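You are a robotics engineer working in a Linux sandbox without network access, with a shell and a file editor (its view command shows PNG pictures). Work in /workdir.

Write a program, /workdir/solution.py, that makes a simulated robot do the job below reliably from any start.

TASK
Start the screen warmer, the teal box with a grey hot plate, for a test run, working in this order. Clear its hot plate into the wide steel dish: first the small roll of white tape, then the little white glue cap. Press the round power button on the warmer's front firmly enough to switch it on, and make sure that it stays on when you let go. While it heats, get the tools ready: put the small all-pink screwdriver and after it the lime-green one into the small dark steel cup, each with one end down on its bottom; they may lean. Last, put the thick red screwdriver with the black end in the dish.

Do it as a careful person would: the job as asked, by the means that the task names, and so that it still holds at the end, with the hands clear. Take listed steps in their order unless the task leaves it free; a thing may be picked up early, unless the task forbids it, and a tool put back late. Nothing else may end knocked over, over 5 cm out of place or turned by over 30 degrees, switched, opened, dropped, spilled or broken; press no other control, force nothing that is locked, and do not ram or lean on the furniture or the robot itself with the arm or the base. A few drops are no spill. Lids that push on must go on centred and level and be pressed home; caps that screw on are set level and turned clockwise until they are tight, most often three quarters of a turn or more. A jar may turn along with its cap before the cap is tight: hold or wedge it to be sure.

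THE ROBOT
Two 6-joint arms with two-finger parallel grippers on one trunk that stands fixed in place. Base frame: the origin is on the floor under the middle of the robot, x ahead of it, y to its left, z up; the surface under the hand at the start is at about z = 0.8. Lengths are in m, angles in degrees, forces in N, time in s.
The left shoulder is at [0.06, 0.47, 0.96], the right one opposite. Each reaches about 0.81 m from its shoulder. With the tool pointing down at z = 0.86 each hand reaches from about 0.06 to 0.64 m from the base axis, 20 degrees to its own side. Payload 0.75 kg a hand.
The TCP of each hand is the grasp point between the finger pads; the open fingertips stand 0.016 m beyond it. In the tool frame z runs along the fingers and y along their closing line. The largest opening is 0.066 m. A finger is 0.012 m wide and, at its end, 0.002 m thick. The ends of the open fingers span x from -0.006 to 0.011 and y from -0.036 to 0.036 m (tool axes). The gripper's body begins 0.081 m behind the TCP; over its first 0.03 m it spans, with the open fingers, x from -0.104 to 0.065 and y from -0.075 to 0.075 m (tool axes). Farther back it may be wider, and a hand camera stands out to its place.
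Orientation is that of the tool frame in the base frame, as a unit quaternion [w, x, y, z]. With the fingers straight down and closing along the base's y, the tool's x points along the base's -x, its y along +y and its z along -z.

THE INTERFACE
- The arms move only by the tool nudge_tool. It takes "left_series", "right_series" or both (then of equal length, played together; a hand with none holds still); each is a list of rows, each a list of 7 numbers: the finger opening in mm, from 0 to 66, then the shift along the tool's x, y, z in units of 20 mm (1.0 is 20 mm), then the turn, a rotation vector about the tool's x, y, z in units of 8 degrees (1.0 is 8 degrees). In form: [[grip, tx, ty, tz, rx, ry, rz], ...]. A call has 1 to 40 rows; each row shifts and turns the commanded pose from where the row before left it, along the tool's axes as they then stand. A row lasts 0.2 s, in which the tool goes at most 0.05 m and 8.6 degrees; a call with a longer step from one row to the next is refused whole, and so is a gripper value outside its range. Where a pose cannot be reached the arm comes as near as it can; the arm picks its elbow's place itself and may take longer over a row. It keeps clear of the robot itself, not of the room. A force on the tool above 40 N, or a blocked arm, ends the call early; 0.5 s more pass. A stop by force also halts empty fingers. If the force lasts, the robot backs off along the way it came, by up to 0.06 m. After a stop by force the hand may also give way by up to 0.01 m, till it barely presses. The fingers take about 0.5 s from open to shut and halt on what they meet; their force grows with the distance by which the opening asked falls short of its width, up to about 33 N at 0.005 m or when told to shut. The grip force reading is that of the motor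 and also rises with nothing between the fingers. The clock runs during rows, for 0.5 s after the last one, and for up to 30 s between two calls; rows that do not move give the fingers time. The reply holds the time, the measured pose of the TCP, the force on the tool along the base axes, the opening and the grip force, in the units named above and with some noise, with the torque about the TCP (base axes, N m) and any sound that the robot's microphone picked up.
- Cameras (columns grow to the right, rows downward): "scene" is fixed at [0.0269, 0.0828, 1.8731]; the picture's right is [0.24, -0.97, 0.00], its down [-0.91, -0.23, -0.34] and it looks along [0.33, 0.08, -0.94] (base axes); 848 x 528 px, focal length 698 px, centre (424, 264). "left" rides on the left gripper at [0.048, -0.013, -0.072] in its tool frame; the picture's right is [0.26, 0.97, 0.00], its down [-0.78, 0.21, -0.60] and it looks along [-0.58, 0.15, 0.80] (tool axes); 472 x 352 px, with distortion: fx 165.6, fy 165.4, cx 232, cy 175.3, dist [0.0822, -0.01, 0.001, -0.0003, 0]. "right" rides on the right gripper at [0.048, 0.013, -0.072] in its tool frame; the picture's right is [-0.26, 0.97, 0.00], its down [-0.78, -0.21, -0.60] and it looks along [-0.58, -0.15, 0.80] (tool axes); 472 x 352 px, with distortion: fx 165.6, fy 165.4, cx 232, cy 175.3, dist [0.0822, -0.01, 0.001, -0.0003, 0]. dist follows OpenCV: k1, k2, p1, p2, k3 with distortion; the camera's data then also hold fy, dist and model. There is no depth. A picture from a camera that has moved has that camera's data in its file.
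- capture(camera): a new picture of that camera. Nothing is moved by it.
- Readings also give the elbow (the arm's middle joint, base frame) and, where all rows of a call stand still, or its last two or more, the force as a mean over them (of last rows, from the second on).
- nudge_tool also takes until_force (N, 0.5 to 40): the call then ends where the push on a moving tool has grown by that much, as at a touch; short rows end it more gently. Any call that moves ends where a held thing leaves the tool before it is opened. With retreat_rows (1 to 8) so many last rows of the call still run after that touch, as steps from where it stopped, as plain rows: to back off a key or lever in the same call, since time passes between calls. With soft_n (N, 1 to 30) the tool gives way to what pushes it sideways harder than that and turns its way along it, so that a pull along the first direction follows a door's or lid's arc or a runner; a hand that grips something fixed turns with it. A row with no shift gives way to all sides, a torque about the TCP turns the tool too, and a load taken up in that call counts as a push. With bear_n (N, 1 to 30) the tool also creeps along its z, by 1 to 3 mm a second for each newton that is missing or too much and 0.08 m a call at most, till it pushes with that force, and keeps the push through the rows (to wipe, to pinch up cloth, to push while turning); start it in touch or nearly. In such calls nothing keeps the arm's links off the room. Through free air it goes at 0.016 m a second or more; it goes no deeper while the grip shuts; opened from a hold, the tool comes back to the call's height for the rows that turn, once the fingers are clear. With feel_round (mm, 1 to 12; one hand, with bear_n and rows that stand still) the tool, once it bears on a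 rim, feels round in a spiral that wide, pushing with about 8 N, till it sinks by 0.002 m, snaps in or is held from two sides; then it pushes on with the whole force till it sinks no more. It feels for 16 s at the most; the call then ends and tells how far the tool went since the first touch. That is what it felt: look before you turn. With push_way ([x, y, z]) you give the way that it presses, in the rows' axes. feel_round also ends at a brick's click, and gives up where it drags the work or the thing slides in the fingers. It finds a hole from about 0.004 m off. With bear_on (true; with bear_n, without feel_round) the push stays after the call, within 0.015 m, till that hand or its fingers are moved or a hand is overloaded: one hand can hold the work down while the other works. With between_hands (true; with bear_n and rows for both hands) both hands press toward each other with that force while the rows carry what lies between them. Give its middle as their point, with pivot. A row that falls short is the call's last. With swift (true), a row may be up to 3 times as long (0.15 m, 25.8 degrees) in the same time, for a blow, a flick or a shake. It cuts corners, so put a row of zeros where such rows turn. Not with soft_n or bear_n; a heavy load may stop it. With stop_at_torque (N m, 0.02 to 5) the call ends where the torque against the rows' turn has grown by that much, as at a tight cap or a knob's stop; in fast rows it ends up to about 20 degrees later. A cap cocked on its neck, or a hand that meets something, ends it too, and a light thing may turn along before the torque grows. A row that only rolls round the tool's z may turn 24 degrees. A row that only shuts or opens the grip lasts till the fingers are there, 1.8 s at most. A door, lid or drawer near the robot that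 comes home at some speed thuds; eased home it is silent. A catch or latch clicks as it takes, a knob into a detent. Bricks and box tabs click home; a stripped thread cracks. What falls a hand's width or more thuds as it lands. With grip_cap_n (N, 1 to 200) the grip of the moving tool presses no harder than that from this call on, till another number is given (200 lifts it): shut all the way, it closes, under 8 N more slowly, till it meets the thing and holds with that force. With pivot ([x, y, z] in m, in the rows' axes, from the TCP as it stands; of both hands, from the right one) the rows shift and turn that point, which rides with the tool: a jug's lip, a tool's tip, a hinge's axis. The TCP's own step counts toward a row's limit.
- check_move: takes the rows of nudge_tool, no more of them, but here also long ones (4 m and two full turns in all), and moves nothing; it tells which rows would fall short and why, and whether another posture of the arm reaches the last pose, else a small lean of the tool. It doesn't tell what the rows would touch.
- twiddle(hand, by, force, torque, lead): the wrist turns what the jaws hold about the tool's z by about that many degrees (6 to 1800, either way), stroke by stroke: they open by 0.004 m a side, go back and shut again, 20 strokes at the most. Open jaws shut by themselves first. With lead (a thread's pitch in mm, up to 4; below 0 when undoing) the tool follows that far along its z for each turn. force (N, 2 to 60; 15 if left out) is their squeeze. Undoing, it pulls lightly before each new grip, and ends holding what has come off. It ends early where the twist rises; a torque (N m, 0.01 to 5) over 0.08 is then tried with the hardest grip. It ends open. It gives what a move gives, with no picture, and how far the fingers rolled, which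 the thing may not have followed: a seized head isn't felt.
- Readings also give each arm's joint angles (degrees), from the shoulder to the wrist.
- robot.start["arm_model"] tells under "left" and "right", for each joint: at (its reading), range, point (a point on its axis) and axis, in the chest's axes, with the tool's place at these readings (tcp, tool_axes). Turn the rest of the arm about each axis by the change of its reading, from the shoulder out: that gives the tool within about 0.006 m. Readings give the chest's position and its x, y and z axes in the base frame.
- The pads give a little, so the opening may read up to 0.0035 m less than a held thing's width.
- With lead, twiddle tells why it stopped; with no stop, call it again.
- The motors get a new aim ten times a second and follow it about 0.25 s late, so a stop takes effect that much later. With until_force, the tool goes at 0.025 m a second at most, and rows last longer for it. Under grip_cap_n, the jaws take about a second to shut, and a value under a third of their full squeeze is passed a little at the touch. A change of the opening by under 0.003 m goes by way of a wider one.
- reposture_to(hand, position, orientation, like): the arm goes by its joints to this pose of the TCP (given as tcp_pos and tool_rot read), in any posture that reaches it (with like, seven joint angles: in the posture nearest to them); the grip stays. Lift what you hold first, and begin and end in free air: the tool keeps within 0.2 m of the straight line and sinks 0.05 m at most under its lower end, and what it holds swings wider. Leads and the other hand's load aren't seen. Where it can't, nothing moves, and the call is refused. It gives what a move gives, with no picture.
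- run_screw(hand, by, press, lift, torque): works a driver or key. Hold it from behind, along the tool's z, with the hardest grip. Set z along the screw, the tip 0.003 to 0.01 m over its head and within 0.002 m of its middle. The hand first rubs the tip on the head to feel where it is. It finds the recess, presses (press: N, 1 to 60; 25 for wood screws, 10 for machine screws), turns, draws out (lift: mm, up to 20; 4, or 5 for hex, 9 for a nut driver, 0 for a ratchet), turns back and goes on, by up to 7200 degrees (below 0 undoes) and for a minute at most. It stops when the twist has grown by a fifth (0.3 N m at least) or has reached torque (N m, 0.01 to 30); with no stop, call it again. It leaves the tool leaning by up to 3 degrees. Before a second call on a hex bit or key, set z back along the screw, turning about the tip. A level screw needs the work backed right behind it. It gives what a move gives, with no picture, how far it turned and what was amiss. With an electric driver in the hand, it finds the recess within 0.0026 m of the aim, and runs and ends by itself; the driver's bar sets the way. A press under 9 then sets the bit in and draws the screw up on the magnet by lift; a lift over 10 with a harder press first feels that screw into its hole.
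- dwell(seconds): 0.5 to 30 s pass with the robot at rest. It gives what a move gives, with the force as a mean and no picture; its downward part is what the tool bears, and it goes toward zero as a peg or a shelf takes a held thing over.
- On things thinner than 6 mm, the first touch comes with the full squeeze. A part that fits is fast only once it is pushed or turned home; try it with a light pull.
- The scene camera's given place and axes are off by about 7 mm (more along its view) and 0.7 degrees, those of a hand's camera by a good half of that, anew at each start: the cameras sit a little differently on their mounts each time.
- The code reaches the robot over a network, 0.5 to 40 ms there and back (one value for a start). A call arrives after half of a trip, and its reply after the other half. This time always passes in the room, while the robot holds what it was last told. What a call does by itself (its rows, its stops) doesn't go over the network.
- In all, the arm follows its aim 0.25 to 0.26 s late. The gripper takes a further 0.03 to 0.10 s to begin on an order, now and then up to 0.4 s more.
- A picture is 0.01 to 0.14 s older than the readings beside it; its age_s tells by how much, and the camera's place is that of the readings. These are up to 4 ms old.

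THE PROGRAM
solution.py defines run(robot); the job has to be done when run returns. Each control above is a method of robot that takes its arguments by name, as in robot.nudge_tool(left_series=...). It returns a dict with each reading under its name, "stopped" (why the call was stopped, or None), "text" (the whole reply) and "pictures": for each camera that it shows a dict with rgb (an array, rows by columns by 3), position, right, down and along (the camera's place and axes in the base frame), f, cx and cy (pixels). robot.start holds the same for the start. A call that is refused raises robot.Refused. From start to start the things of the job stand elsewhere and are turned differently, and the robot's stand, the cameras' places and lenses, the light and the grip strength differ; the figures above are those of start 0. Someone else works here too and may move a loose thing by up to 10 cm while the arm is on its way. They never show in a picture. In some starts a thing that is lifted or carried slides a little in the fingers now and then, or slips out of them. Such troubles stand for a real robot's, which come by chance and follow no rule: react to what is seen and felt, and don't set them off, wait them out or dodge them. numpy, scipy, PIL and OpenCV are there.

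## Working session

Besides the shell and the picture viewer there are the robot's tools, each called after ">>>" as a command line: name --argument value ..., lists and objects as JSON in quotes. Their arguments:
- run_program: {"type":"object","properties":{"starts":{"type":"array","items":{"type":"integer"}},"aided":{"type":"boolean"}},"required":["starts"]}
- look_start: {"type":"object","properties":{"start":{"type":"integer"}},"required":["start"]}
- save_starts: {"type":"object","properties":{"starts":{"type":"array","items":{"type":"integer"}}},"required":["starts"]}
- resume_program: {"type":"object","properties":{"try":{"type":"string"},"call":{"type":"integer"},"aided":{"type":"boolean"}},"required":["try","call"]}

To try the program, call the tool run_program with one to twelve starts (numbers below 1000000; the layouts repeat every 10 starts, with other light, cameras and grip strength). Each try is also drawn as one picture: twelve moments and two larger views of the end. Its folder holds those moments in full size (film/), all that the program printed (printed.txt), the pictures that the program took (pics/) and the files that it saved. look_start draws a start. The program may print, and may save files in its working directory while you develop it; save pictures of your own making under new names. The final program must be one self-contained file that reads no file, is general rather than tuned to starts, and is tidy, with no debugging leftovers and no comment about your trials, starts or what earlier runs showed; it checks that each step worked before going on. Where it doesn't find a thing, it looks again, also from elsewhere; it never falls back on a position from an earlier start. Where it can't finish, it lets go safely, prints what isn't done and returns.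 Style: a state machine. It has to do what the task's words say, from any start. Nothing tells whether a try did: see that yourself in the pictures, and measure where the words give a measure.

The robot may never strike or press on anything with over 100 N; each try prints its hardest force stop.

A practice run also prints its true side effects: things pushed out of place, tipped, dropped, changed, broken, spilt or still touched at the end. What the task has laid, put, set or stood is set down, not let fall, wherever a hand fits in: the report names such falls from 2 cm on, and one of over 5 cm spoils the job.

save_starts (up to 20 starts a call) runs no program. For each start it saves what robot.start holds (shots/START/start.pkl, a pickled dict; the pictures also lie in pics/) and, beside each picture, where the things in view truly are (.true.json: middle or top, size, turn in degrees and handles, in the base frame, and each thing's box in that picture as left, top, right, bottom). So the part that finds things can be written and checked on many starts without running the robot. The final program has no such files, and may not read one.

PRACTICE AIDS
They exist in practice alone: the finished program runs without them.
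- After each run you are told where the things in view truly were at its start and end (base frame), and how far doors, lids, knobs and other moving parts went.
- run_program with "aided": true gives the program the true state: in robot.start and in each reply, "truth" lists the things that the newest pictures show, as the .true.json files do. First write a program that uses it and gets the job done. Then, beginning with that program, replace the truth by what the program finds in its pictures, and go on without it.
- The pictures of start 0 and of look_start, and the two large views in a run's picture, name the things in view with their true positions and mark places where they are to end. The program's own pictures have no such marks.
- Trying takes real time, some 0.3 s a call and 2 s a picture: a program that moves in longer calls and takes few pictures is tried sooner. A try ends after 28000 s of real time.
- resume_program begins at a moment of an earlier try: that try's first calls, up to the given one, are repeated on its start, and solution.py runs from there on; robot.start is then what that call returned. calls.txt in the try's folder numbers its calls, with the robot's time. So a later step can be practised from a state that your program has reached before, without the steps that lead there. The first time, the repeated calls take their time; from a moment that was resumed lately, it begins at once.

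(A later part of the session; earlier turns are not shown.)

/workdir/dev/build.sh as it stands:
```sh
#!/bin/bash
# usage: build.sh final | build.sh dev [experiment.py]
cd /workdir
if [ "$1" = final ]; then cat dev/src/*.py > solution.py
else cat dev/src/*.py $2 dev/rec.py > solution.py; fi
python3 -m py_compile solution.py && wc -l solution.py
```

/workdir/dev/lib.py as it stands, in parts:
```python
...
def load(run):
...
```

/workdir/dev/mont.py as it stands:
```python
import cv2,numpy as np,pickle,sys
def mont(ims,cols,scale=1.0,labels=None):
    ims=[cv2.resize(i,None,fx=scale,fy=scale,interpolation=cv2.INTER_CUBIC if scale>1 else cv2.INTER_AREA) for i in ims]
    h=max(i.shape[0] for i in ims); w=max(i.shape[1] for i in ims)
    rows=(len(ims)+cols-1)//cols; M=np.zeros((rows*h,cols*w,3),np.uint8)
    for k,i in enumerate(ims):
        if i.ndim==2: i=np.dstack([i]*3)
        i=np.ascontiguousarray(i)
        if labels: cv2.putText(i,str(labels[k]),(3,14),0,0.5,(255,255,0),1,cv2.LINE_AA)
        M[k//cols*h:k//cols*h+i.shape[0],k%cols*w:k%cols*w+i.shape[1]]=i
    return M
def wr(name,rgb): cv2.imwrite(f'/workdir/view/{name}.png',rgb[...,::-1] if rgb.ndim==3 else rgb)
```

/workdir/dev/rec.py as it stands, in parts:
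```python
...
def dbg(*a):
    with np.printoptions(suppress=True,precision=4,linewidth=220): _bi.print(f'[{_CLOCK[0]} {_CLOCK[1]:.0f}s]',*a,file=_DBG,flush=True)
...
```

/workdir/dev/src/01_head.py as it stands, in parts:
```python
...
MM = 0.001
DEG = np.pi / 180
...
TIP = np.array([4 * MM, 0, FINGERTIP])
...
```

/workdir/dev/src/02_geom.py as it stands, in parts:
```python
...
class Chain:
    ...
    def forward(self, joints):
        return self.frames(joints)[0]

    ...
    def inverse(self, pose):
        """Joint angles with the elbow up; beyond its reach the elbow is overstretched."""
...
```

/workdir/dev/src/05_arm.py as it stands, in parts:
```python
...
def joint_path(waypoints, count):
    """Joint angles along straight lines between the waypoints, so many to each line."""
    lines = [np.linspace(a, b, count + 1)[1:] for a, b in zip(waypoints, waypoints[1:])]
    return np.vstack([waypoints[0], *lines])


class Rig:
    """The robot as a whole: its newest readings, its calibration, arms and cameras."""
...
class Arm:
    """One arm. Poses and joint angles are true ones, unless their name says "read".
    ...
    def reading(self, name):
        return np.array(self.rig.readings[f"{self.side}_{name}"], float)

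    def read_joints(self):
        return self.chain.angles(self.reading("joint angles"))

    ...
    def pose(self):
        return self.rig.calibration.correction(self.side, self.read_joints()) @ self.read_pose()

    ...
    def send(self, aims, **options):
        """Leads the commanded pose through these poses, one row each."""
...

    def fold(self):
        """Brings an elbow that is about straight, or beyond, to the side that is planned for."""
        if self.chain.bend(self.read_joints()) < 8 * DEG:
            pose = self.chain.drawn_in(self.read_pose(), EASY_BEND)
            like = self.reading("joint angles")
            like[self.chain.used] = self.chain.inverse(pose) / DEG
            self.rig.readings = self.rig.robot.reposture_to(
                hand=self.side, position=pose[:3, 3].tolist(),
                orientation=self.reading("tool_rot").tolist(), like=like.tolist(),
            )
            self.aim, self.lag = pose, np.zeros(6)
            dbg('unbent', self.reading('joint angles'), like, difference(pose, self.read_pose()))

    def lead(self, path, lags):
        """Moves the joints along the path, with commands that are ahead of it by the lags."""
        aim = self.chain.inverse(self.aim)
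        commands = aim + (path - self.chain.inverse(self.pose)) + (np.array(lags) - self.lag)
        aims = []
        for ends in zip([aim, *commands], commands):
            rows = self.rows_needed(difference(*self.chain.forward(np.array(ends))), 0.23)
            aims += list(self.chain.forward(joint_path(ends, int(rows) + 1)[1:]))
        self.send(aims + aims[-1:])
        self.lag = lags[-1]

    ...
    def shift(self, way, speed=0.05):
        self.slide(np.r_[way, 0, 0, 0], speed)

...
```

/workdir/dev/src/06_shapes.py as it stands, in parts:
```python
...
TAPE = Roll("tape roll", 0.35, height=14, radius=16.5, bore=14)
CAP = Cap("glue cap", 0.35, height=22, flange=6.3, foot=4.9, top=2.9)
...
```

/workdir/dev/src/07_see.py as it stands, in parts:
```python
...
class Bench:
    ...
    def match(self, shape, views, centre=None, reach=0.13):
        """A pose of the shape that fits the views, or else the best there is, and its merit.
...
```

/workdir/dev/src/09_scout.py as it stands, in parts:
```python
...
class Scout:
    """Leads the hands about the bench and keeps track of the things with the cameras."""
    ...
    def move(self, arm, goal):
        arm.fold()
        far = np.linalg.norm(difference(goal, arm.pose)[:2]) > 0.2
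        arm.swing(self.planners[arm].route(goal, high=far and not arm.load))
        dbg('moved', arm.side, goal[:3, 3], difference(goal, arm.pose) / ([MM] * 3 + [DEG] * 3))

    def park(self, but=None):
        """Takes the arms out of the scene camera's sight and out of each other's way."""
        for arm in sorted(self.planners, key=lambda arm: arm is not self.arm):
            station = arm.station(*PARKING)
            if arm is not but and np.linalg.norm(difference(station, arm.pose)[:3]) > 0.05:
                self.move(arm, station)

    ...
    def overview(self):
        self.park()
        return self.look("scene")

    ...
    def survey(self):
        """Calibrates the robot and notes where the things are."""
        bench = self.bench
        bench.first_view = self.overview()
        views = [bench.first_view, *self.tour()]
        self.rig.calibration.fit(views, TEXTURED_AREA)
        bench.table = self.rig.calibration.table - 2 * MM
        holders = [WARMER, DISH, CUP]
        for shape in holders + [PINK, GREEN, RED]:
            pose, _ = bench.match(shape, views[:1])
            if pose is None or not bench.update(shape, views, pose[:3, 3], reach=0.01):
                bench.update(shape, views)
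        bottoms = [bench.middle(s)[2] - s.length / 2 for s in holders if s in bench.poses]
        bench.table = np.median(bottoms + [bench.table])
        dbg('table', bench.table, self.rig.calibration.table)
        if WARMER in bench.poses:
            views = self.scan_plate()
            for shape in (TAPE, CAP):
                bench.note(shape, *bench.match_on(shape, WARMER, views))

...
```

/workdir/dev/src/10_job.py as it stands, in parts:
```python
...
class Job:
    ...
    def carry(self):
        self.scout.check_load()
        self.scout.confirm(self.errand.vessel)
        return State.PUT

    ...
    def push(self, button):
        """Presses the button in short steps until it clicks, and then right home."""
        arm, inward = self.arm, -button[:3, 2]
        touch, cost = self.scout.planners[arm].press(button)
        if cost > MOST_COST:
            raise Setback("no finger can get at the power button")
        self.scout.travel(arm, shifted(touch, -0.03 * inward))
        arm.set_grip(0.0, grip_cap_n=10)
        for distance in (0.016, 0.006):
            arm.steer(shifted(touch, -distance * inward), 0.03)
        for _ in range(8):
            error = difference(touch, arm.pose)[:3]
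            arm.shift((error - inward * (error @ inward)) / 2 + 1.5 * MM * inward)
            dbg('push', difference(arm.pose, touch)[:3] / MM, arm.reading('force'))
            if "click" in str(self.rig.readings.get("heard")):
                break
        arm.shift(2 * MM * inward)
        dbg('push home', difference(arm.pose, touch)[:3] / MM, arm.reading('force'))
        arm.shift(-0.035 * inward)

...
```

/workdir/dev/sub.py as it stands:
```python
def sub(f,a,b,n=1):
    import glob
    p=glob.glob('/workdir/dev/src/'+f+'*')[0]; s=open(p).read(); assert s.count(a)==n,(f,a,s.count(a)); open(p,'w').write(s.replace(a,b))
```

```bash
cd /workdir && cat runs/011_start2/dbg.txt | cut -c1-250 | grep -v -E "^(left|chest|right_(wr|op|gr|fo))"; cat runs/011_start2/calls.txt | cut -c1-200; python3 - <<'E'
exec(open('/workdir/dev/lib.py').read())
d,vs,rig=load('010_start2')
print(d['start']['arm_model']['right']['range'])
for i,(n,k,r) in enumerate(d['calls'][:9]):
    print(i+1,n,len(k.get('left_series',k.get('right_series',[]))),r.get('clock'),r.get('right_tcp_pos'),r.get('right_joint angles'))
E
```

```text
[1 2s] [ 0.2058 -0.161   1.0958] [64.6564 -2.5629  0.     86.233   0.1069 97.012  64.5175]
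[1 2s] rep [ 64.7  53.6   0.    1.8   0.  126.7  64.6] [ 0.2808 -0.0027  1.0606] None chest axes: [[1.0, 0.0, 0.0], [0.0, 1.0, 0.0], [0.0, 0.0, 1.0]]
[1 2s] force: [1.6, -0.8, 1.5]
right_tcp_pos: [0.2808, -0.0027, 1.0606]
right_tool_rot: [-0.007, 0.0, 1.0, -0.017]
right_joint angles: [64.7, 53.6, 0.0, 1.8, 0.0, 126.7, 64.6]
right_elbow: [0.1779, -0.2199, 1.09]
[2 3s] [ 0.1874 -0.2004  1.0606] [ 64.7159 -10.1464   0.     101.233   -0.0649  91.0341  64.6802]
[2 3s] rep [ 64.7  53.6   0.    1.8   0.  126.7  64.6] [ 0.2807 -0.0028  1.0611] None chest axes: [[1.0, 0.0, 0.0], [0.0, 1.0, 0.0], [0.0, 0.0, 1.0]]
[2 3s] _force: [0.6, 0.1, 2.2]
right_tcp_pos: [0.2807, -0.0028, 1.0611]
right_tool_rot: [-0.007, 0.0, 1.0, -0.016]
right_joint angles: [64.7, 53.6, 0.0, 1.8, 0.0, 126.7, 64.6]
right_elbow: [0.1779, -0.2199, 1.09]
[2 3s] cpu 0.006441300000000039
1 2.2 s reposture_to
2 3.3 s reposture_to
[[-175.0, 175.0], [-104.0, 70.0], [0.0, 0.0], [2.0, 178.0], [-175.0, 175.0], [-105.0, 126.0], [-175.0, 175.0]]
1 reposture_to 0 1.6 [0.2854, 0.0076, 1.0421] [64.7, 55.6, 0.0, 1.9, 0.1, 124.3, 64.6]
2 nudge_tool 34 9.5 [0.4089, -0.8584, 1.0258] [-47.9, 57.7, 0.0, 1.2, -0.6, 126.9, 12.4]
3 dwell 0 11.0 [0.4088, -0.8584, 1.0256] [-47.9, 57.7, 0.0, 1.3, -0.6, 126.9, 12.4]
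4 nudge_tool 2 11.8 [0.4088, -0.8584, 1.0255] [-47.9, 57.7, 0.0, 1.3, -0.6, 126.9, 12.4]
5 nudge_tool 3 12.9 [0.4087, -0.8584, 1.0254] [-47.9, 57.7, 0.0, 1.4, -0.6, 126.9, 12.4]
6 nudge_tool 3 14.0 [0.3998, -0.8492, 1.0555] [-47.9, 50.7, 0.0, 9.2, -0.8, 126.0, 12.4]
7 nudge_tool 9 16.4 [0.3832, -0.8296, 1.0942] [-47.8, 40.9, 0.0, 20.2, -0.7, 124.8, 12.4]
8 nudge_tool 22 21.4 [0.1632, -0.6945, 1.0937] [-65.5, -21.0, 0.0, 104.9, 0.2, 95.9, -0.9]
9 nudge_tool 24 26.8 [0.1628, -0.6941, 1.0935] [-65.6, -21.1, 0.0, 105.0, 0.2, 95.9, -0.9]
```

```bash
cd /workdir && python3 - <<'E'
import re
p='/workdir/dev/src/05_arm.py'; s=open(p).read()
a=s.index('    def fold(self):'); b=s.index('    def lead(self')
s=s[:a]+'''    def fold(self):
        """Brings an elbow that is about straight, or beyond, to the side that is planned for.

        With the wrist near its limit, only an elbow on that side gives the hand's pose.
        """
        joints = self.read_joints()
        if self.chain.bend(joints) < 6 * DEG:
            path = [self.chain.inverse(self.aim)]
            for bend in (0, 12 * DEG, 30 * DEG):
                joints[1:3] += np.array([-0.6, 1]) * (bend - self.chain.bend(joints))
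                joints[4] = self.chain.limits[4, 1] - 2 * DEG
                path.append(joints.copy())
            self.send(list(self.chain.forward(joint_path(path, 4))))
            self.lag = np.zeros(6)
            dbg('folded', self.reading('joint angles'), joints / DEG)

'''+s[b:]
open(p,'w').write(s)
E
cat > dev/e4.py <<'E'


def run(robot):
    rig=Rig(robot); a=rig.arms['right']; s=Scout(rig)
    s.park(); dbg(a.reading('joint angles'))
E
dev/build.sh dev dev/e4.py
```

```text
2269 solution.py
```

>>> run_program --starts '[2,4]' --aided true

```text
start 2: the program ran to its end; ended at 16 s after 3 calls; force stops 0; side effects: none; picture: runs/012_start2/film.png
truly, at the start (base frame, m): tape roll middle [0.425, 0.58, 0.891], turned -90.0 degrees; steel parts dish middle [0.595, -0.019, 0.821], turned -90.0 degrees; glue cap middle [0.355, 0.58, 0.895], turned -90.0 degrees; screen warmer key middle [0.313, 0.57, 0.837], slid to -0.0 (shut 0.0, open 0.002); pink screwdriver middle [0.498, -0.232, 0.806], turned 83.0 degrees; steel rinse cup middle [0.414, 0.087, 0.826], turned -110.0 degrees; green screwdriver middle [0.383, 0.239, 0.807], turned -144.0 degrees; red screwdriver middle [0.499, 0.164, 0.808], turned -104.0 degrees; screen film middle [0.344, -0.078, 0.811], turned -172.0 degrees; opened phone middle [0.344, -0.075, 0.807], turned 8.0 degrees; green swivel cap middle [0.335, 0.204, 0.81], turned to 0.0 degrees (shut 0.0, open 360.0); speaker mesh middle [0.323, -0.188, 0.803], turned -142.0 degrees; silicone repair mat middle [0.378, -0.163, 0.802], turned -90.0 degrees; phone back cover middle [0.48, -0.077, 0.808], turned 94.0 degrees; red swivel cap middle [0.43, 0.18, 0.809], turned to -0.0 degrees (shut 0.0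, open 360.0); sim card middle [0.471, -0.163, 0.803], turned -101.0 degrees
truly, at the end (base frame, m): tape roll middle [0.425, 0.58, 0.891], turned -90.0 degrees; steel parts dish middle [0.595, -0.019, 0.821], turned -90.0 degrees; glue cap middle [0.355, 0.58, 0.895], turned -90.0 degrees; screen warmer key middle [0.313, 0.57, 0.837], slid to -0.0 (shut 0.0, open 0.002); pink screwdriver middle [0.498, -0.232, 0.806], turned 83.0 degrees; steel rinse cup middle [0.414, 0.087, 0.826], turned -110.0 degrees; green screwdriver middle [0.383, 0.239, 0.807], turned -144.0 degrees; red screwdriver middle [0.499, 0.164, 0.808], turned -104.0 degrees; screen warmer middle [0.39, 0.65, 0.842], turned -90.0 degrees; main board middle [0.35, -0.83, 0.801], turned -78.0 degrees; screen warmer cord middle [0.366, 0.913, 0.81]; red lead middle [0.476, -0.598, 0.805]; pliers middle [0.35, -0.958, 0.808], turned -10.0 degrees
truly, parts that move: screen warmer key slides from 0 (shut) to 2 (open) mm: -0 at the start, -0 to -0 on the way, -0 at the end; green swivel cap turns from 0 (shut) to 360 (open) degrees: 0 at the start, 0 to 0 on the way, 0 at the end; red swivel cap turns from 0 (shut) to 360 (open) degrees: -0 at the start, -0 to -0 on the way, -0 at the end; gold swivel cap turns from 0 (shut) to 360 (open) degrees: 0.1 at the start, 0.1 to 0.1 on the way, 0.1 at the end

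start 4: the program ran to its end; ended at 15 s after 3 calls; force stops 0; side effects: none; picture: runs/012_start4/film.png
truly, at the start (base frame, m): tape roll middle [0.425, 0.58, 0.891], turned -90.0 degrees; steel parts dish middle [0.595, -0.019, 0.821], turned -90.0 degrees; glue cap middle [0.355, 0.58, 0.895], turned -90.0 degrees; screen warmer key middle [0.313, 0.57, 0.837], slid to -0.0 (shut 0.0, open 0.002); pink screwdriver middle [0.498, -0.232, 0.806], turned 83.0 degrees; steel rinse cup middle [0.439, 0.067, 0.826], turned 26.0 degrees; green screwdriver middle [0.383, 0.239, 0.807], turned -144.0 degrees; red screwdriver middle [0.499, 0.163, 0.808], turned -104.0 degrees; screen film middle [0.344, -0.078, 0.811], turned -172.0 degrees; opened phone middle [0.344, -0.075, 0.807], turned 8.0 degrees; gold screwdriver middle [0.431, 0.33, 0.806], turned 11.0 degrees; green swivel cap middle [0.336, 0.204, 0.81], turned to 0.0 degrees (shut 0.0, open 360.0); speaker mesh middle [0.323, -0.188, 0.803], turned -142.0 degrees; silicone repair mat middle [0.378, -0.163, 0.802], turned -90.0 degrees; phone back cover middle [0.48, -0.077, 0.808], turned 94.0 degrees; red swivel cap middle [0.43, 0.18, 0.809], turned to -0.0 degrees (shut 0.0, open 360.0)
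truly, at the end (base frame, m): tape roll middle [0.425, 0.58, 0.891], turned -90.0 degrees; steel parts dish middle [0.595, -0.019, 0.821], turned -90.0 degrees; glue cap middle [0.355, 0.58, 0.895], turned -90.0 degrees; screen warmer key middle [0.313, 0.57, 0.837], slid to -0.0 (shut 0.0, open 0.002); pink screwdriver middle [0.498, -0.232, 0.806], turned 83.0 degrees; steel rinse cup middle [0.439, 0.067, 0.826], turned 26.0 degrees; green screwdriver middle [0.383, 0.239, 0.807], turned -144.0 degrees; red screwdriver middle [0.499, 0.163, 0.808], turned -104.0 degrees; screen warmer middle [0.39, 0.65, 0.842], turned -90.0 degrees; main board middle [0.35, -0.83, 0.801], turned -78.0 degrees; screen warmer cord middle [0.366, 0.912, 0.81]; pliers middle [0.349, -0.958, 0.808], turned -10.0 degrees; red lead middle [0.476, -0.598, 0.805]
truly, parts that move: screen warmer key slides from 0 (shut) to 2 (open) mm: -0 at the start, -0 to -0 on the way, -0 at the end; green swivel cap turns from 0 (shut) to 360 (open) degrees: 0 at the start, 0 to 0 on the way, 0 at the end; red swivel cap turns from 0 (shut) to 360 (open) degrees: -0 at the start, -0 to -0 on the way, -0 at the end; gold swivel cap turns from 0 (shut) to 360 (open) degrees: 0.1 at the start, 0.1 to 0.1 on the way, 0.1 at the end
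```

```bash
cd /workdir && cat runs/012_start*/dbg.txt | cut -c1-250
```

```text
[1 3s] folded [ 64.7  34.7   0.   41.1  -0.1 123.9  64.6] [ 64.7     33.5802  41.233    0.     124.      64.6   ]
[2 10s] moved right [ 0.1612 -0.6876  1.08  ] [ 3.3284 -2.7139  4.4    -1.1337  0.9941 -0.0049]
[3 16s] moved left [0.1612 0.6874 1.08  ] [-0.7716  0.8139  2.3     0.9666  0.6158  0.1631]
[3 16s] [-66.7 -22.9   0.  109.9   1.3  93.6  -1.6]
[3 16s] cpu 0.04985736000000002
[1 3s] folded [ 64.7  34.9   0.   41.5   0.1 123.2  64.6] [ 64.7     33.9623  41.2295   0.1    124.      64.6   ]
[2 10s] moved right [ 0.1612 -0.6874  1.08  ] [ 2.6344 -0.8259  3.4    -1.6952  0.5367 -0.0664]
[3 15s] moved left [0.1614 0.6876 1.08  ] [-0.2776  1.9019  2.      0.545   0.2113  0.4181]
[3 15s] [-66.5 -22.    0.  109.1   1.1  94.3  -1.5]
[3 15s] cpu 0.04868255000000005
```

```bash
cd /workdir && python3 - <<'E'
exec(open('/workdir/dev/sub.py').read())
sub('09','''        arm.fold()
''','')
sub('09','''        bench = self.bench
        bench.first_view = self.overview()
''','''        bench = self.bench
        for arm in self.planners:
            arm.fold()
        bench.first_view = self.overview()
''')
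E
python3 - <<'E'
exec(open('/workdir/dev/lib.py').read())
for run in ('009_start0','009_start1','010_start2','010_start3','010_start4','010_start5'):
    d,vs,rig=load(run); C=d['calls']
    for i,(n,k,r) in enumerate(C):
        if 'heard' in r and r['heard']:
            print(run,i+1,r['heard'])
            for j in range(i-2,i+3):
                n,k,r=C[j]; rig.readings=r
                if 'left_force' in r:
                    t={x['name']:x for x in r.get('truth',[])}; key=t.get('screen warmer key',{}); w=t.get('screen warmer',{})
                    print('   ',j+1,(carry(rig.arms['left'].pose,TIP[None])[0]*1e3).round(1),r['left_force'],key.get('now'),key.get('centre'),r.get('heard'))
E
```

```text
009_start0 154 click
    152 [305.7 573.5 834.5] [-6.7, -6.7, 7.8] -0.0 [0.313, 0.57, 0.837] None
    153 [307.2 573.2 834.8] [-4.6, -3.1, -13.0] -0.0 [0.313, 0.57, 0.837] None
    154 [308.1 573.4 834.7] [-7.6, -2.1, -10.0] 0.0005 [0.314, 0.57, 0.837] click
    155 [310.1 574.5 834.8] [-15.4, -7.2, 10.9] 0.0015 [0.315, 0.57, 0.837] None
    156 [276.4 574.2 834.6] [5.0, 9.1, -13.6] -0.0 [0.313, 0.57, 0.837] None
009_start0 180 click
    178 [306.6 573.7 834.4] [-4.8, -1.0, -14.4] -0.0 [0.313, 0.57, 0.837] None
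    179 [307.3 573.9 834.6] [-5.8, -1.8, -14.8] -0.0 [0.313, 0.57, 0.837] None
    180 [308.4 574.1 834.6] [-6.4, -0.9, -15.2] 0.0007 [0.314, 0.57, 0.837] click
    181 [309.7 574.2 835. ] [-13.1, -4.6, 2.1] 0.0015 [0.315, 0.57, 0.837] None
    182 [277.8 574.9 835.4] [5.4, 9.8, -12.6] -0.0 [0.313, 0.57, 0.837] None
009_start1 140 click
    138 [308.8 569.  838.4] [-6.9, -6.7, 6.6] -0.0 [0.313, 0.57, 0.837] None
    139 [309.9 569.1 838.5] [-7.7, -6.2, 7.3] 0.0005 [0.314, 0.57, 0.837] None
    140 [311.  569.4 838.5] [-10.8, -6.9, 7.5] 0.0015 [0.315, 0.57, 0.837] click
    141 [311.4 569.4 838.2] [-21.2, -6.0, 11.9] 0.0015 [0.315, 0.57, 0.837] None
    142 [279.4 569.  837. ] [1.3, 10.9, -13.1] -0.0 [0.313, 0.57, 0.837] None
010_start2 168 click
    166 [310.5 568.1 837.2] [-5.4, 0.5, -15.6] -0.0 [0.313, 0.57, 0.837] None
    167 [311.  568.1 837.2] [-5.1, 1.8, -16.3] 0.0003 [0.314, 0.57, 0.837] None
    168 [312.2 568.4 837.2] [-7.4, -1.3, -13.5] 0.0014 [0.315, 0.57, 0.837] click
    169 [312.7 568.7 836.9] [-16.5, -2.7, 14.8] 0.0015 [0.315, 0.57, 0.837] None
    170 [280.9 568.8 836.4] [4.9, 5.8, -12.4] -0.0 [0.313, 0.57, 0.837] None
010_start3 167 click
    165 [313.5 567.5 839.6] [-6.0, -5.9, 8.0] -0.0 [0.313, 0.57, 0.837] None
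    166 [315.  567.4 839.8] [-7.4, -5.8, 6.8] 0.0001 [0.313, 0.57, 0.837] None
    167 [315.9 567.2 839.3] [-7.9, -4.0, 3.7] 0.0013 [0.315, 0.57, 0.837] click
    168 [317.2 567.5 839.1] [-17.8, -6.7, 12.5] 0.0015 [0.315, 0.57, 0.837] None
    169 [284.4 569.2 836.9] [5.5, 5.1, -2.2] -0.0 [0.314, 0.57, 0.837] None
010_start4 139 click
    137 [309.8 569.7 836.3] [-4.6, -2.6, 7.2] -0.0 [0.313, 0.57, 0.837] None
    138 [311.5 569.4 836.7] [-5.2, -3.5, 6.5] -0.0 [0.313, 0.57, 0.837] None
    139 [312.9 568.6 836. ] [-6.8, -4.2, 7.2] 0.001 [0.314, 0.57, 0.837] click
    140 [313.9 568.9 836.1] [-14.2, -3.5, 6.7] 0.0015 [0.315, 0.57, 0.837] None
    141 [280.5 568.6 836.1] [7.2, 5.9, -7.1] -0.0 [0.313, 0.57, 0.837] None
010_start4 166 click
    164 [311.3 568.6 836.4] [-7.5, -3.6, 0.5] -0.0 [0.313, 0.57, 0.837] None
    165 [312.2 569.2 836.8] [-5.6, 0.5, -10.3] 0.0002 [0.314, 0.57, 0.837] None
    166 [313.8 569.1 836.9] [-9.8, 1.5, -6.5] 0.0015 [0.315, 0.57, 0.837] click
    167 [314.3 569.3 836.8] [-19.6, -3.8, 11.7] 0.0015 [0.315, 0.57, 0.837] None
    168 [281.1 570.7 839.2] [5.7, 7.1, -4.8] -0.0 [0.313, 0.57, 0.837] None
010_start5 138 click
    136 [305.6 570.9 834.9] [-5.5, -5.0, 5.1] -0.0 [0.313, 0.57, 0.837] None
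    137 [306.7 572.  835.7] [-3.3, -4.7, -0.8] -0.0 [0.313, 0.57, 0.837] None
    138 [308.9 571.7 835.8] [-7.1, -6.4, 4.3] 0.0015 [0.315, 0.57, 0.837] click
    139 [309.6 571.9 835.5] [-22.8, -2.5, 14.0] 0.0015 [0.315, 0.57, 0.837] None
    140 [274.3 568.8 833.7] [6.1, 6.7, -7.5] -0.0 [0.313, 0.57, 0.837] None
```

```bash
cd /workdir && python3 - <<'E'
exec(open('/workdir/dev/sub.py').read())
sub('10','''        arm.shift(2 * MM * inward)
''','''        arm.shift(3.5 * MM * inward)
''')
E
cat > dev/sum.sh <<'E'
#!/bin/bash
# usage: sum.sh RUNPREFIX ; one line of key numbers per start
for d in /workdir/runs/$1*; do python3 - $d <<'P'
import sys,re
d=sys.argv[1]; L=open(d+'/dbg.txt').read().split('\n'); o={}
for l in L:
    m=re.match(r'\[(\d+) \d+s\] (load|follow|in place|replan|plans|button|gone\?)\s*(.*)',l)
    if not m: continue
    k,r=m.group(2),m.group(3)
    if k=='plans': v=min(map(float,re.findall(r'[\d.]+',r))); n=''
    else:
        n=re.match(r'[a-z\- ]*',r).group(0).strip(); v=float(re.search(r'-?\d+\.\d+',r).group(0)); n={'steel dish':'dish','steel cup':'cup'}.get(n,n[:4])
    o.setdefault(k,{}).setdefault(n,[]).append(v)
print(d.split('/')[-1],[l for l in L if 'cpu' in l])
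for k in o:
    print('  ',k,*( [f'{n}:{min(v):.2f}' for n,v in o[k].items()] if k not in('plans','replan') else [f'{x:.1f}' for x in o[k]['']]))
print('  ',*[l[:110] for l in L if 'SETBACK' in l or 'Traceback' in l],sep='\n    ')
P
done
E
chmod +x dev/sum.sh; dev/build.sh dev
```

```text
2265 solution.py
```

>>> run_program --starts '[6,7,8,9,13]' --aided true

```text
start 6: the program ran to its end; ended at 704 s after 281 calls; force stops 0; side effects: none; picture: runs/013_start6/film.png
truly, at the start (base frame, m): tape roll middle [0.425, 0.58, 0.891], turned -90.0 degrees; steel parts dish middle [0.595, -0.019, 0.821], turned -90.0 degrees; screen warmer key middle [0.313, 0.57, 0.837], slid to -0.0 (shut 0.0, open 0.002); pink screwdriver middle [0.498, -0.232, 0.806], turned 83.0 degrees; steel rinse cup middle [0.336, 0.089, 0.826], turned -140.0 degrees; green screwdriver middle [0.383, 0.239, 0.807], turned -144.0 degrees; red screwdriver middle [0.499, 0.163, 0.808], turned -104.0 degrees; screen film middle [0.344, -0.078, 0.811], turned -172.0 degrees; opened phone middle [0.344, -0.075, 0.807], turned 8.0 degrees; green swivel cap middle [0.336, 0.204, 0.81], turned to 0.0 degrees (shut 0.0, open 360.0); speaker mesh middle [0.323, -0.188, 0.803], turned -142.0 degrees; silicone repair mat middle [0.378, -0.163, 0.802], turned -90.0 degrees; phone back cover middle [0.48, -0.077, 0.808], turned 94.0 degrees; red swivel cap middle [0.43, 0.18, 0.809], turned to -0.0 degrees (shut 0.0, open 360.0); sim tray middle [0.471, -0.164, 0.803], turned -100.0 degrees; gauze sleeve middle [0.528, 0.113, 0.8], its own corners [[0.487, 0.131, 0.801], [0.529, 0.068, 0.801], [0.568, 0.094, 0.8], [0.526, 0.157, 0.801]], 100% lying open
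truly, at the end (base frame, m): tape roll middle [0.592, -0.001, 0.821], turned -23.0 degrees; steel parts dish middle [0.595, -0.019, 0.821], turned -90.0 degrees; screen warmer key middle [0.313, 0.57, 0.837], slid to -0.0 (shut 0.0, open 0.002); pink screwdriver middle [0.349, 0.09, 0.843], turned 74.0 degrees; steel rinse cup middle [0.336, 0.089, 0.826], turned -140.0 degrees; green screwdriver middle [0.383, 0.239, 0.807], turned -144.0 degrees; red screwdriver middle [0.499, 0.163, 0.808], turned -104.0 degrees; bottle cap middle [0.36, -0.494, 0.98], turned -152.0 degrees; screen warmer middle [0.39, 0.65, 0.842], turned -90.0 degrees; alcohol bottle middle [0.36, -0.494, 0.893], turned -152.0 degrees; main board middle [0.35, -0.83, 0.801], turned -78.0 degrees; screen warmer cord middle [0.366, 0.912, 0.81]; pliers middle [0.349, -0.958, 0.808], turned -10.0 degrees; red lead middle [0.476, -0.598, 0.805]; black wrapper middle [0.437, -0.499, 0.8], its own corners [[0.398, -0.48, 0.8], [0.409, -0.534, 0.8], [0.476, -0.518, 0.8], [0.465, -0.465, 0.801]], 100% lying open
truly, parts that move: screen warmer key slides from 0 (shut) to 2 (open) mm: -0 at the start, -0 to 1.5 on the way, -0 at the end; green swivel cap turns from 0 (shut) to 360 (open) degrees: 0 at the start, 0 to 0 on the way, 0 at the end; red swivel cap turns from 0 (shut) to 360 (open) degrees: -0 at the start, -0 to -0 on the way, -0 at the end; gold swivel cap turns from 0 (shut) to 360 (open) degrees: 0.1 at the start, 0.1 to 0.1 on the way, 0.1 at the end; broad tweezer leg turns from 0 (shut) to 4 (open) degrees: -0 at the start, -0 to -0 on the way, -0 at the end; fine tweezer leg turns from 0 (shut) to 6 (open) degrees: -0 at the start, -0 to -0 on the way, -0 at the end; pink swivel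 cap turns from 0 (shut) to 360 (open) degrees: -0 at the start, -0.5 to 0.8 on the way, 0.8 at the end; battery starter key slides from 0 (shut) to 2 (open) mm: -0 at the start, -0 to -0 on the way, -0 at the end
Setback while trying to put the lime-green screwdriver in the cup: no hand can take the lime-green screwdriver to the steel cup
Setback while trying to put the lime-green screwdriver in the cup: no hand can take the lime-green screwdriver to the steel cup
Setback while trying to put the lime-green screwdriver in the cup: no hand can take the lime-green screwdriver to the steel cup
Setback while trying to put the lime-green screwdriver in the cup: no hand can take the lime-green screwdriver to the steel cup
Setback while trying to put the lime-green screwdriver in the cup: no hand can take the lime-green screwdriver to the steel cup
Setback while trying to put the lime-green screwdriver in the cup: no hand can take the lime-green screwdriver to the steel cup
Setback while trying to put the lime-green screwdriver in the cup: no hand can take the lime-green screwdriver to the steel cup
Not done: put the lime-green screwdriver in the cup; put the red screwdriver in the dish.

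start 7: the program ran to its end; ended at 655 s after 290 calls; force stops 0; side effects: none; picture: runs/013_start7/film.png
truly, at the start (base frame, m): tape roll middle [0.425, 0.58, 0.891], turned -90.0 degrees; steel parts dish middle [0.595, -0.019, 0.821], turned -90.0 degrees; glue cap middle [0.355, 0.58, 0.895], turned -90.0 degrees; screen warmer key middle [0.313, 0.57, 0.837], slid to -0.0 (shut 0.0, open 0.002); pink screwdriver middle [0.498, -0.232, 0.806], turned 83.0 degrees; steel rinse cup middle [0.439, 0.065, 0.826], turned -120.0 degrees; green screwdriver middle [0.383, 0.239, 0.807], turned -144.0 degrees; red screwdriver middle [0.499, 0.164, 0.808], turned -104.0 degrees; bottle cap middle [0.36, -0.494, 0.98], turned -152.0 degrees; alcohol bottle middle [0.36, -0.494, 0.893], turned -152.0 degrees; microfibre cloth middle [0.438, -0.424, 0.805], its own corners [[0.376, -0.418, 0.803], [0.391, -0.463, 0.804], [0.496, -0.44, 0.806], [0.473, -0.374, 0.803]], 44% lying open; black wrapper middle [0.437, -0.499, 0.8], its own corners [[0.399, -0.48, 0.8], [0.409, -0.534, 0.8], [0.476, -0.518, 0.8], [0.465, -0.465, 0.801]], 100% lying open; camera module middle [0.475, -0.449, 0.806], turned -115.0 degrees; broad tweezer leg middle [0.362, -0.365, 0.81], turned to -0.0 degrees (shut 0.0, open 4.0); old battery middle [0.49, -0.432, 0.802], turned -124.0 degrees; broad tweezers middle [0.36, -0.367, 0.806], turned -125.0 degrees
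truly, at the end (base frame, m): tape roll middle [0.593, -0.001, 0.821], turned 120.0 degrees; steel parts dish middle [0.594, -0.018, 0.821], turned -92.0 degrees; glue cap middle [0.576, 0.022, 0.825], turned 58.0 degrees; screen warmer key middle [0.314, 0.57, 0.837], slid to -0.0 (shut 0.0, open 0.002); pink screwdriver middle [0.443, 0.079, 0.843], turned 87.0 degrees; steel rinse cup middle [0.439, 0.065, 0.826], turned -120.0 degrees; green screwdriver middle [0.433, 0.052, 0.846], turned -120.0 degrees; red screwdriver middle [0.603, -0.057, 0.839], turned -111.0 degrees; screen warmer middle [0.39, 0.65, 0.842], turned -90.0 degrees; alcohol bottle middle [0.36, -0.494, 0.893], turned -152.0 degrees; main board middle [0.35, -0.83, 0.801], turned -78.0 degrees; screen warmer cord middle [0.366, 0.913, 0.81]; red lead middle [0.476, -0.598, 0.805]; pliers middle [0.35, -0.958, 0.808], turned -10.0 degrees; black wrapper middle [0.437, -0.499, 0.8], its own corners [[0.399, -0.48, 0.8], [0.409, -0.534, 0.8], [0.476, -0.518, 0.8], [0.465, -0.465, 0.801]], 100% lying open
truly, parts that move: screen warmer key slides from 0 (shut) to 2 (open) mm: -0 at the start, -0 to 1.5 on the way, -0 at the end; broad tweezer leg turns from 0 (shut) to 4 (open) degrees: -0 at the start, -0 to -0 on the way, -0 at the end; gold swivel cap turns from 0 (shut) to 360 (open) degrees: 0.1 at the start, 0.1 to 0.1 on the way, 0.1 at the end; green swivel cap turns from 0 (shut) to 360 (open) degrees: 0 at the start, 0 to 2.4 on the way, 2.4 at the end; red swivel cap turns from 0 (shut) to 360 (open) degrees: -0 at the start, -0 to 4.9 on the way, 4.9 at the end; fine tweezer leg turns from 0 (shut) to 6 (open) degrees: -0 at the start, -0 to -0 on the way, -0 at the end; pink swivel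 cap turns from 0 (shut) to 360 (open) degrees: -0 at the start, -2.2 to -0 on the way, -1.2 at the end; battery starter key slides from 0 (shut) to 2 (open) mm: -0 at the start, -0 to -0 on the way, -0 at the end
The job is done.

start 8: the program ran to its end; ended at 785 s after 335 calls; force stops 0; side effects: none; picture: runs/013_start8/film.png
truly, at the start (base frame, m): tape roll middle [0.425, 0.58, 0.891], turned -90.0 degrees; steel parts dish middle [0.595, -0.019, 0.821], turned -90.0 degrees; glue cap middle [0.355, 0.58, 0.895], turned -90.0 degrees; screen warmer key middle [0.313, 0.57, 0.837], slid to -0.0 (shut 0.0, open 0.002); pink screwdriver middle [0.498, -0.232, 0.806], turned 83.0 degrees; steel rinse cup middle [0.383, 0.126, 0.826], turned -5.0 degrees; green screwdriver middle [0.383, 0.239, 0.807], turned -144.0 degrees; red screwdriver middle [0.499, 0.164, 0.808], turned -104.0 degrees; bottle cap middle [0.36, -0.494, 0.98], turned -152.0 degrees; alcohol bottle middle [0.36, -0.494, 0.893], turned -152.0 degrees; microfibre cloth middle [0.438, -0.424, 0.805], its own corners [[0.376, -0.418, 0.803], [0.391, -0.463, 0.804], [0.496, -0.44, 0.806], [0.473, -0.374, 0.803]], 44% lying open; black wrapper middle [0.437, -0.499, 0.8], its own corners [[0.399, -0.48, 0.8], [0.409, -0.534, 0.8], [0.476, -0.518, 0.8], [0.465, -0.465, 0.801]], 100% lying open; camera module middle [0.475, -0.449, 0.806], turned -115.0 degrees; broad tweezer leg middle [0.362, -0.365, 0.81], turned to -0.0 degrees (shut 0.0, open 4.0); old battery middle [0.49, -0.432, 0.802], turned -124.0 degrees; broad tweezers middle [0.36, -0.367, 0.806], turned -125.0 degrees
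truly, at the end (base frame, m): tape roll middle [0.59, -0.001, 0.821], turned -75.0 degrees; steel parts dish middle [0.595, -0.019, 0.821], turned -90.0 degrees; screen warmer key middle [0.313, 0.57, 0.837], slid to -0.0 (shut 0.0, open 0.002); pink screwdriver middle [0.405, 0.123, 0.843], turned 26.0 degrees; steel rinse cup middle [0.391, 0.121, 0.826], turned -4.0 degrees; green screwdriver middle [0.393, 0.105, 0.846], turned -9.0 degrees; red screwdriver middle [0.614, -0.019, 0.834], turned -36.0 degrees; screen warmer middle [0.39, 0.65, 0.842], turned -90.0 degrees; alcohol bottle middle [0.36, -0.494, 0.893], turned -152.0 degrees; main board middle [0.35, -0.83, 0.801], turned -78.0 degrees; screen warmer cord middle [0.366, 0.913, 0.81]; red lead middle [0.476, -0.598, 0.805]; pliers middle [0.35, -0.958, 0.808], turned -10.0 degrees; black wrapper middle [0.437, -0.499, 0.8], its own corners [[0.399, -0.48, 0.8], [0.409, -0.534, 0.8], [0.476, -0.518, 0.8], [0.465, -0.465, 0.801]], 100% lying open
truly, parts that move: screen warmer key slides from 0 (shut) to 2 (open) mm: -0 at the start, -0 to 1.5 on the way, -0 at the end; broad tweezer leg turns from 0 (shut) to 4 (open) degrees: -0 at the start, -0 to -0 on the way, -0 at the end; green swivel cap turns from 0 (shut) to 360 (open) degrees: 0 at the start, -8.5 to 0.8 on the way, -8.5 at the end; gold swivel cap turns from 0 (shut) to 360 (open) degrees: 0.1 at the start, 0.1 to 0.1 on the way, 0.1 at the end; red swivel cap turns from 0 (shut) to 360 (open) degrees: -0 at the start, -3 to 9.1 on the way, -3 at the end; fine tweezer leg turns from 0 (shut) to 6 (open) degrees: -0 at the start, -0 to -0 on the way, -0 at the end; pink swivel cap turns from 0 (shut) to 360 (open) degrees: -0 at the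 start, -1.1 to -0 on the way, -1.1 at the end; battery starter key slides from 0 (shut) to 2 (open) mm: -0 at the start, -0 to -0 on the way, -0 at the end
Setback while trying to put the lime-green screwdriver in the cup: the lime-green screwdriver is not seen resting in the steel cup
The job is done.

start 9: the program ran to its end; ended at 704 s after 309 calls; force stops 0; side effects: none; picture: runs/013_start9/film.png
truly, at the start (base frame, m): tape roll middle [0.425, 0.58, 0.891], turned -90.0 degrees; steel parts dish middle [0.595, -0.019, 0.821], turned -90.0 degrees; glue cap middle [0.355, 0.58, 0.895], turned -90.0 degrees; screen warmer key middle [0.313, 0.57, 0.837], slid to -0.0 (shut 0.0, open 0.002); pink screwdriver middle [0.498, -0.232, 0.806], turned 83.0 degrees; steel rinse cup middle [0.354, 0.124, 0.826], turned -140.0 degrees; green screwdriver middle [0.383, 0.239, 0.807], turned -144.0 degrees; red screwdriver middle [0.499, 0.164, 0.808], turned -104.0 degrees; bottle cap middle [0.36, -0.494, 0.98], turned -152.0 degrees; alcohol bottle middle [0.36, -0.494, 0.893], turned -152.0 degrees; microfibre cloth middle [0.438, -0.424, 0.805], its own corners [[0.376, -0.418, 0.803], [0.391, -0.463, 0.804], [0.496, -0.44, 0.806], [0.473, -0.374, 0.803]], 44% lying open; black wrapper middle [0.437, -0.499, 0.8], its own corners [[0.399, -0.48, 0.8], [0.409, -0.534, 0.8], [0.476, -0.518, 0.8], [0.465, -0.465, 0.801]], 100% lying open; camera module middle [0.475, -0.449, 0.806], turned -115.0 degrees; broad tweezer leg middle [0.362, -0.365, 0.81], turned to -0.0 degrees (shut 0.0, open 4.0); old battery middle [0.49, -0.432, 0.802], turned -124.0 degrees; broad tweezers middle [0.36, -0.367, 0.806], turned -125.0 degrees
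truly, at the end (base frame, m): tape roll middle [0.589, -0.007, 0.821], turned -3.0 degrees; steel parts dish middle [0.595, -0.019, 0.821], turned -90.0 degrees; screen warmer key middle [0.313, 0.57, 0.837], slid to -0.0 (shut 0.0, open 0.002); pink screwdriver middle [0.367, 0.124, 0.843], turned 32.0 degrees; steel rinse cup middle [0.353, 0.123, 0.826], turned -139.0 degrees; green screwdriver middle [0.358, 0.137, 0.846], turned 54.0 degrees; red screwdriver middle [0.624, -0.033, 0.835], turned 63.0 degrees; screen warmer middle [0.39, 0.65, 0.842], turned -90.0 degrees; alcohol bottle middle [0.36, -0.494, 0.893], turned -152.0 degrees; main board middle [0.35, -0.83, 0.801], turned -78.0 degrees; screen warmer cord middle [0.366, 0.913, 0.81]; red lead middle [0.476, -0.598, 0.805]; pliers middle [0.35, -0.958, 0.808], turned -10.0 degrees; black wrapper middle [0.437, -0.499, 0.8], its own corners [[0.399, -0.48, 0.8], [0.409, -0.534, 0.8], [0.476, -0.518, 0.8], [0.465, -0.465, 0.801]], 100% lying open
truly, parts that move: screen warmer key slides from 0 (shut) to 2 (open) mm: -0 at the start, -0 to 1.5 on the way, -0 at the end; broad tweezer leg turns from 0 (shut) to 4 (open) degrees: -0 at the start, -0 to -0 on the way, -0 at the end; gold swivel cap turns from 0 (shut) to 360 (open) degrees: 0.1 at the start, 0.1 to 0.1 on the way, 0.1 at the end; green swivel cap turns from 0 (shut) to 360 (open) degrees: 0 at the start, -0.2 to 0 on the way, -0.2 at the end; fine tweezer leg turns from 0 (shut) to 6 (open) degrees: -0 at the start, -0 to -0 on the way, -0 at the end; pink swivel cap turns from 0 (shut) to 360 (open) degrees: -0 at the start, -1.1 to -0 on the way, -0.9 at the end; battery starter key slides from 0 (shut) to 2 (open) mm: -0 at the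 start, -0 to -0 on the way, -0 at the end; uv glue lamp key slides from 0 (shut) to 2 (open) mm: -0 at the start, -0 to -0 on the way, -0 at the end
The job is done.

start 13: the program ran to its end; ended at 663 s after 292 calls; force stops 0; side effects: none; picture: runs/013_start13/film.png
truly, at the start (base frame, m): tape roll middle [0.425, 0.58, 0.891], turned -90.0 degrees; steel parts dish middle [0.595, -0.019, 0.821], turned -90.0 degrees; glue cap middle [0.355, 0.58, 0.895], turned -90.0 degrees; pink screwdriver middle [0.498, -0.232, 0.806], turned 83.0 degrees; steel rinse cup middle [0.374, 0.125, 0.826], turned 124.0 degrees; green screwdriver middle [0.383, 0.239, 0.807], turned -144.0 degrees; red screwdriver middle [0.499, 0.164, 0.808], turned -104.0 degrees; bottle cap middle [0.36, -0.494, 0.98], turned -152.0 degrees; alcohol bottle middle [0.36, -0.494, 0.893], turned -152.0 degrees; microfibre cloth middle [0.438, -0.424, 0.805], its own corners [[0.376, -0.418, 0.803], [0.391, -0.463, 0.804], [0.496, -0.44, 0.806], [0.473, -0.374, 0.803]], 44% lying open; black wrapper middle [0.437, -0.499, 0.8], its own corners [[0.399, -0.48, 0.8], [0.409, -0.534, 0.8], [0.476, -0.518, 0.8], [0.465, -0.465, 0.801]], 100% lying open; camera module middle [0.475, -0.449, 0.806], turned -115.0 degrees; broad tweezer leg middle [0.362, -0.365, 0.81], turned to -0.0 degrees (shut 0.0, open 4.0); old battery middle [0.49, -0.432, 0.802], turned -124.0 degrees; broad tweezers middle [0.36, -0.367, 0.806], turned -125.0 degrees; fine tweezers middle [0.429, -0.351, 0.804], turned -19.0 degrees
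truly, at the end (base frame, m): tape roll middle [0.587, -0.004, 0.821], turned -62.0 degrees; steel parts dish middle [0.594, -0.017, 0.821], turned -91.0 degrees; glue cap middle [0.621, 0.009, 0.825], turned 83.0 degrees; screen warmer key middle [0.314, 0.57, 0.837], slid to -0.0 (shut 0.0, open 0.002); pink screwdriver middle [0.384, 0.128, 0.842], turned 41.0 degrees; steel rinse cup middle [0.373, 0.125, 0.826], turned 124.0 degrees; green screwdriver middle [0.375, 0.141, 0.846], turned 79.0 degrees; red screwdriver middle [0.59, -0.057, 0.839], turned 107.0 degrees; bottle cap middle [0.36, -0.494, 0.98], turned -152.0 degrees; screen warmer middle [0.391, 0.65, 0.842], turned -90.0 degrees; alcohol bottle middle [0.36, -0.494, 0.893], turned -152.0 degrees; main board middle [0.35, -0.83, 0.801], turned -78.0 degrees; screen warmer cord middle [0.366, 0.913, 0.81]; red lead middle [0.476, -0.598, 0.805]; pliers middle [0.35, -0.958, 0.808], turned -10.0 degrees; black wrapper middle [0.437, -0.499, 0.8], its own corners [[0.399, -0.48, 0.8], [0.409, -0.534, 0.8], [0.476, -0.518, 0.8], [0.465, -0.465, 0.801]], 100% lying open
truly, parts that move: broad tweezer leg turns from 0 (shut) to 4 (open) degrees: -0 at the start, -0 to -0 on the way, -0 at the end; top counter drawer slides from 0 (shut) to 300 (open) mm: 0 at the start, 0 to 0 on the way, 0 at the end; fine tweezer leg turns from 0 (shut) to 6 (open) degrees: -0 at the start, -0 to -0 on the way, -0 at the end; pink swivel cap turns from 0 (shut) to 360 (open) degrees: -0 at the start, -0.3 to -0 on the way, -0.3 at the end; battery starter key slides from 0 (shut) to 2 (open) mm: -0 at the start, -0 to -0 on the way, -0 at the end; gold swivel cap turns from 0 (shut) to 360 (open) degrees: 0.1 at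 the start, 0.1 to 0.1 on the way, 0.1 at the end; screen warmer key slides from 0 (shut) to 2 (open) mm: -0 at the start, -0 to 1.5 on the way, -0 at the end; uv glue lamp key slides from 0 (shut) to 2 (open) mm: -0 at the start, -0 to -0 on the way, -0 at the end
The job is done.
```

```bash
cd /workdir; dev/sum.sh 013
```

```text
013_start13 ['[292 663s] cpu 100.515702426']
   gone? dish:0.45 cup:0.39 pink:0.36 lime:0.44 red :0.35 scre:0.71
   in place tape:0.44 dish:0.53 glue:0.41 pink:0.42 cup:0.40 lime:0.60 red :0.49
   plans 2.2 1.7 0.7 1.8 1.3
   follow tape:0.69 dish:0.61 glue:0.65 pink:0.63 cup:0.50 lime:0.71 red :0.50
   load tape:0.55 pink:0.61 lime:0.65 red :0.41
   replan 2.1 1.6 0.4 0.8 0.9
   button :0.69
  
013_start6 ['[281 704s] cpu 131.54236909899998']
   gone? dish:0.42 cup:0.38 pink:0.30 lime:0.46 red :0.32 scre:0.68
   in place tape:0.50 dish:0.54 glue:0.53 pink:0.34 cup:0.49 lime:0.58
   plans 2.1 1.5 0.4 8.0 10.0 9.7 9.7 10.8 10.2 9.8
   follow tape:0.59 dish:0.60 glue:0.59 pink:0.63 cup:0.56
   load tape:0.41 pink:0.57
   replan 1.7 1.6 0.4
   button :0.69
  
    [197 440s] SETBACK no hand can take the lime-green screwdriver to the steel cup
    [210 481s] SETBACK no hand can take the lime-green screwdriver to the steel cup
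    [223 521s] SETBACK no hand can take the lime-green screwdriver to the steel cup
    [236 561s] SETBACK no hand can take the lime-green screwdriver to the steel cup
    [249 602s] SETBACK no hand can take the lime-green screwdriver to the steel cup
    [262 642s] SETBACK no hand can take the lime-green screwdriver to the steel cup
    [275 682s] SETBACK no hand can take the lime-green screwdriver to the steel cup
013_start7 ['[290 654s] cpu 103.045429243']
   gone? dish:0.48 cup:0.45 pink:0.38 lime:0.50 red :0.36 scre:0.76
   in place tape:0.49 dish:0.56 glue:0.45 pink:0.41 cup:0.44 lime:0.61 red :0.44
   plans 2.0 1.6 0.6 1.1 0.9
   follow tape:0.52 dish:0.60 glue:0.66 pink:0.61 cup:0.57 lime:0.68 red :0.35
   load tape:0.36 pink:0.53 lime:0.59 red :0.29
   replan 1.8 1.4 0.9 1.1 1.1 0.9
   button :0.68
  
013_start8 ['[335 785s] cpu 130.040951972']
   gone? dish:0.41 cup:0.40 pink:0.20 lime:0.43 red :0.34 scre:0.62
   in place tape:0.43 dish:0.54 glue:0.43 pink:0.22 cup:0.30 lime:0.57 red :0.47
   plans 2.2 1.7 0.6 2.8 0.5 1.2
   follow tape:0.71 dish:0.58 glue:0.64 pink:0.62 cup:0.52 lime:0.46 red :0.48
   load tape:0.41 pink:0.53 lime:0.21 red :0.32
   replan 2.0 1.5 1.4 1.9 2.5 2.5 0.5 1.0 0.8
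   button :0.69
  
    [232 541s] SETBACK the lime-green screwdriver is not seen resting in the steel cup
013_start9 ['[309 704s] cpu 108.575316658']
   gone? dish:0.42 cup:0.43 pink:0.43 lime:0.47 red :0.35 scre:0.66
   in place tape:0.42 dish:0.51 glue:0.52 pink:0.56 cup:0.40 lime:0.59 red :0.47
   plans 1.9 1.2 0.4 0.7 1.5
   follow tape:0.51 dish:0.56 glue:0.62 pink:0.60 cup:0.50 lime:0.67 red :0.44
   load tape:0.62 pink:0.47 lime:0.55 red :0.30
   replan 1.8 1.1 1.1 0.6 0.6 1.3 1.6
   button :0.71
  
```

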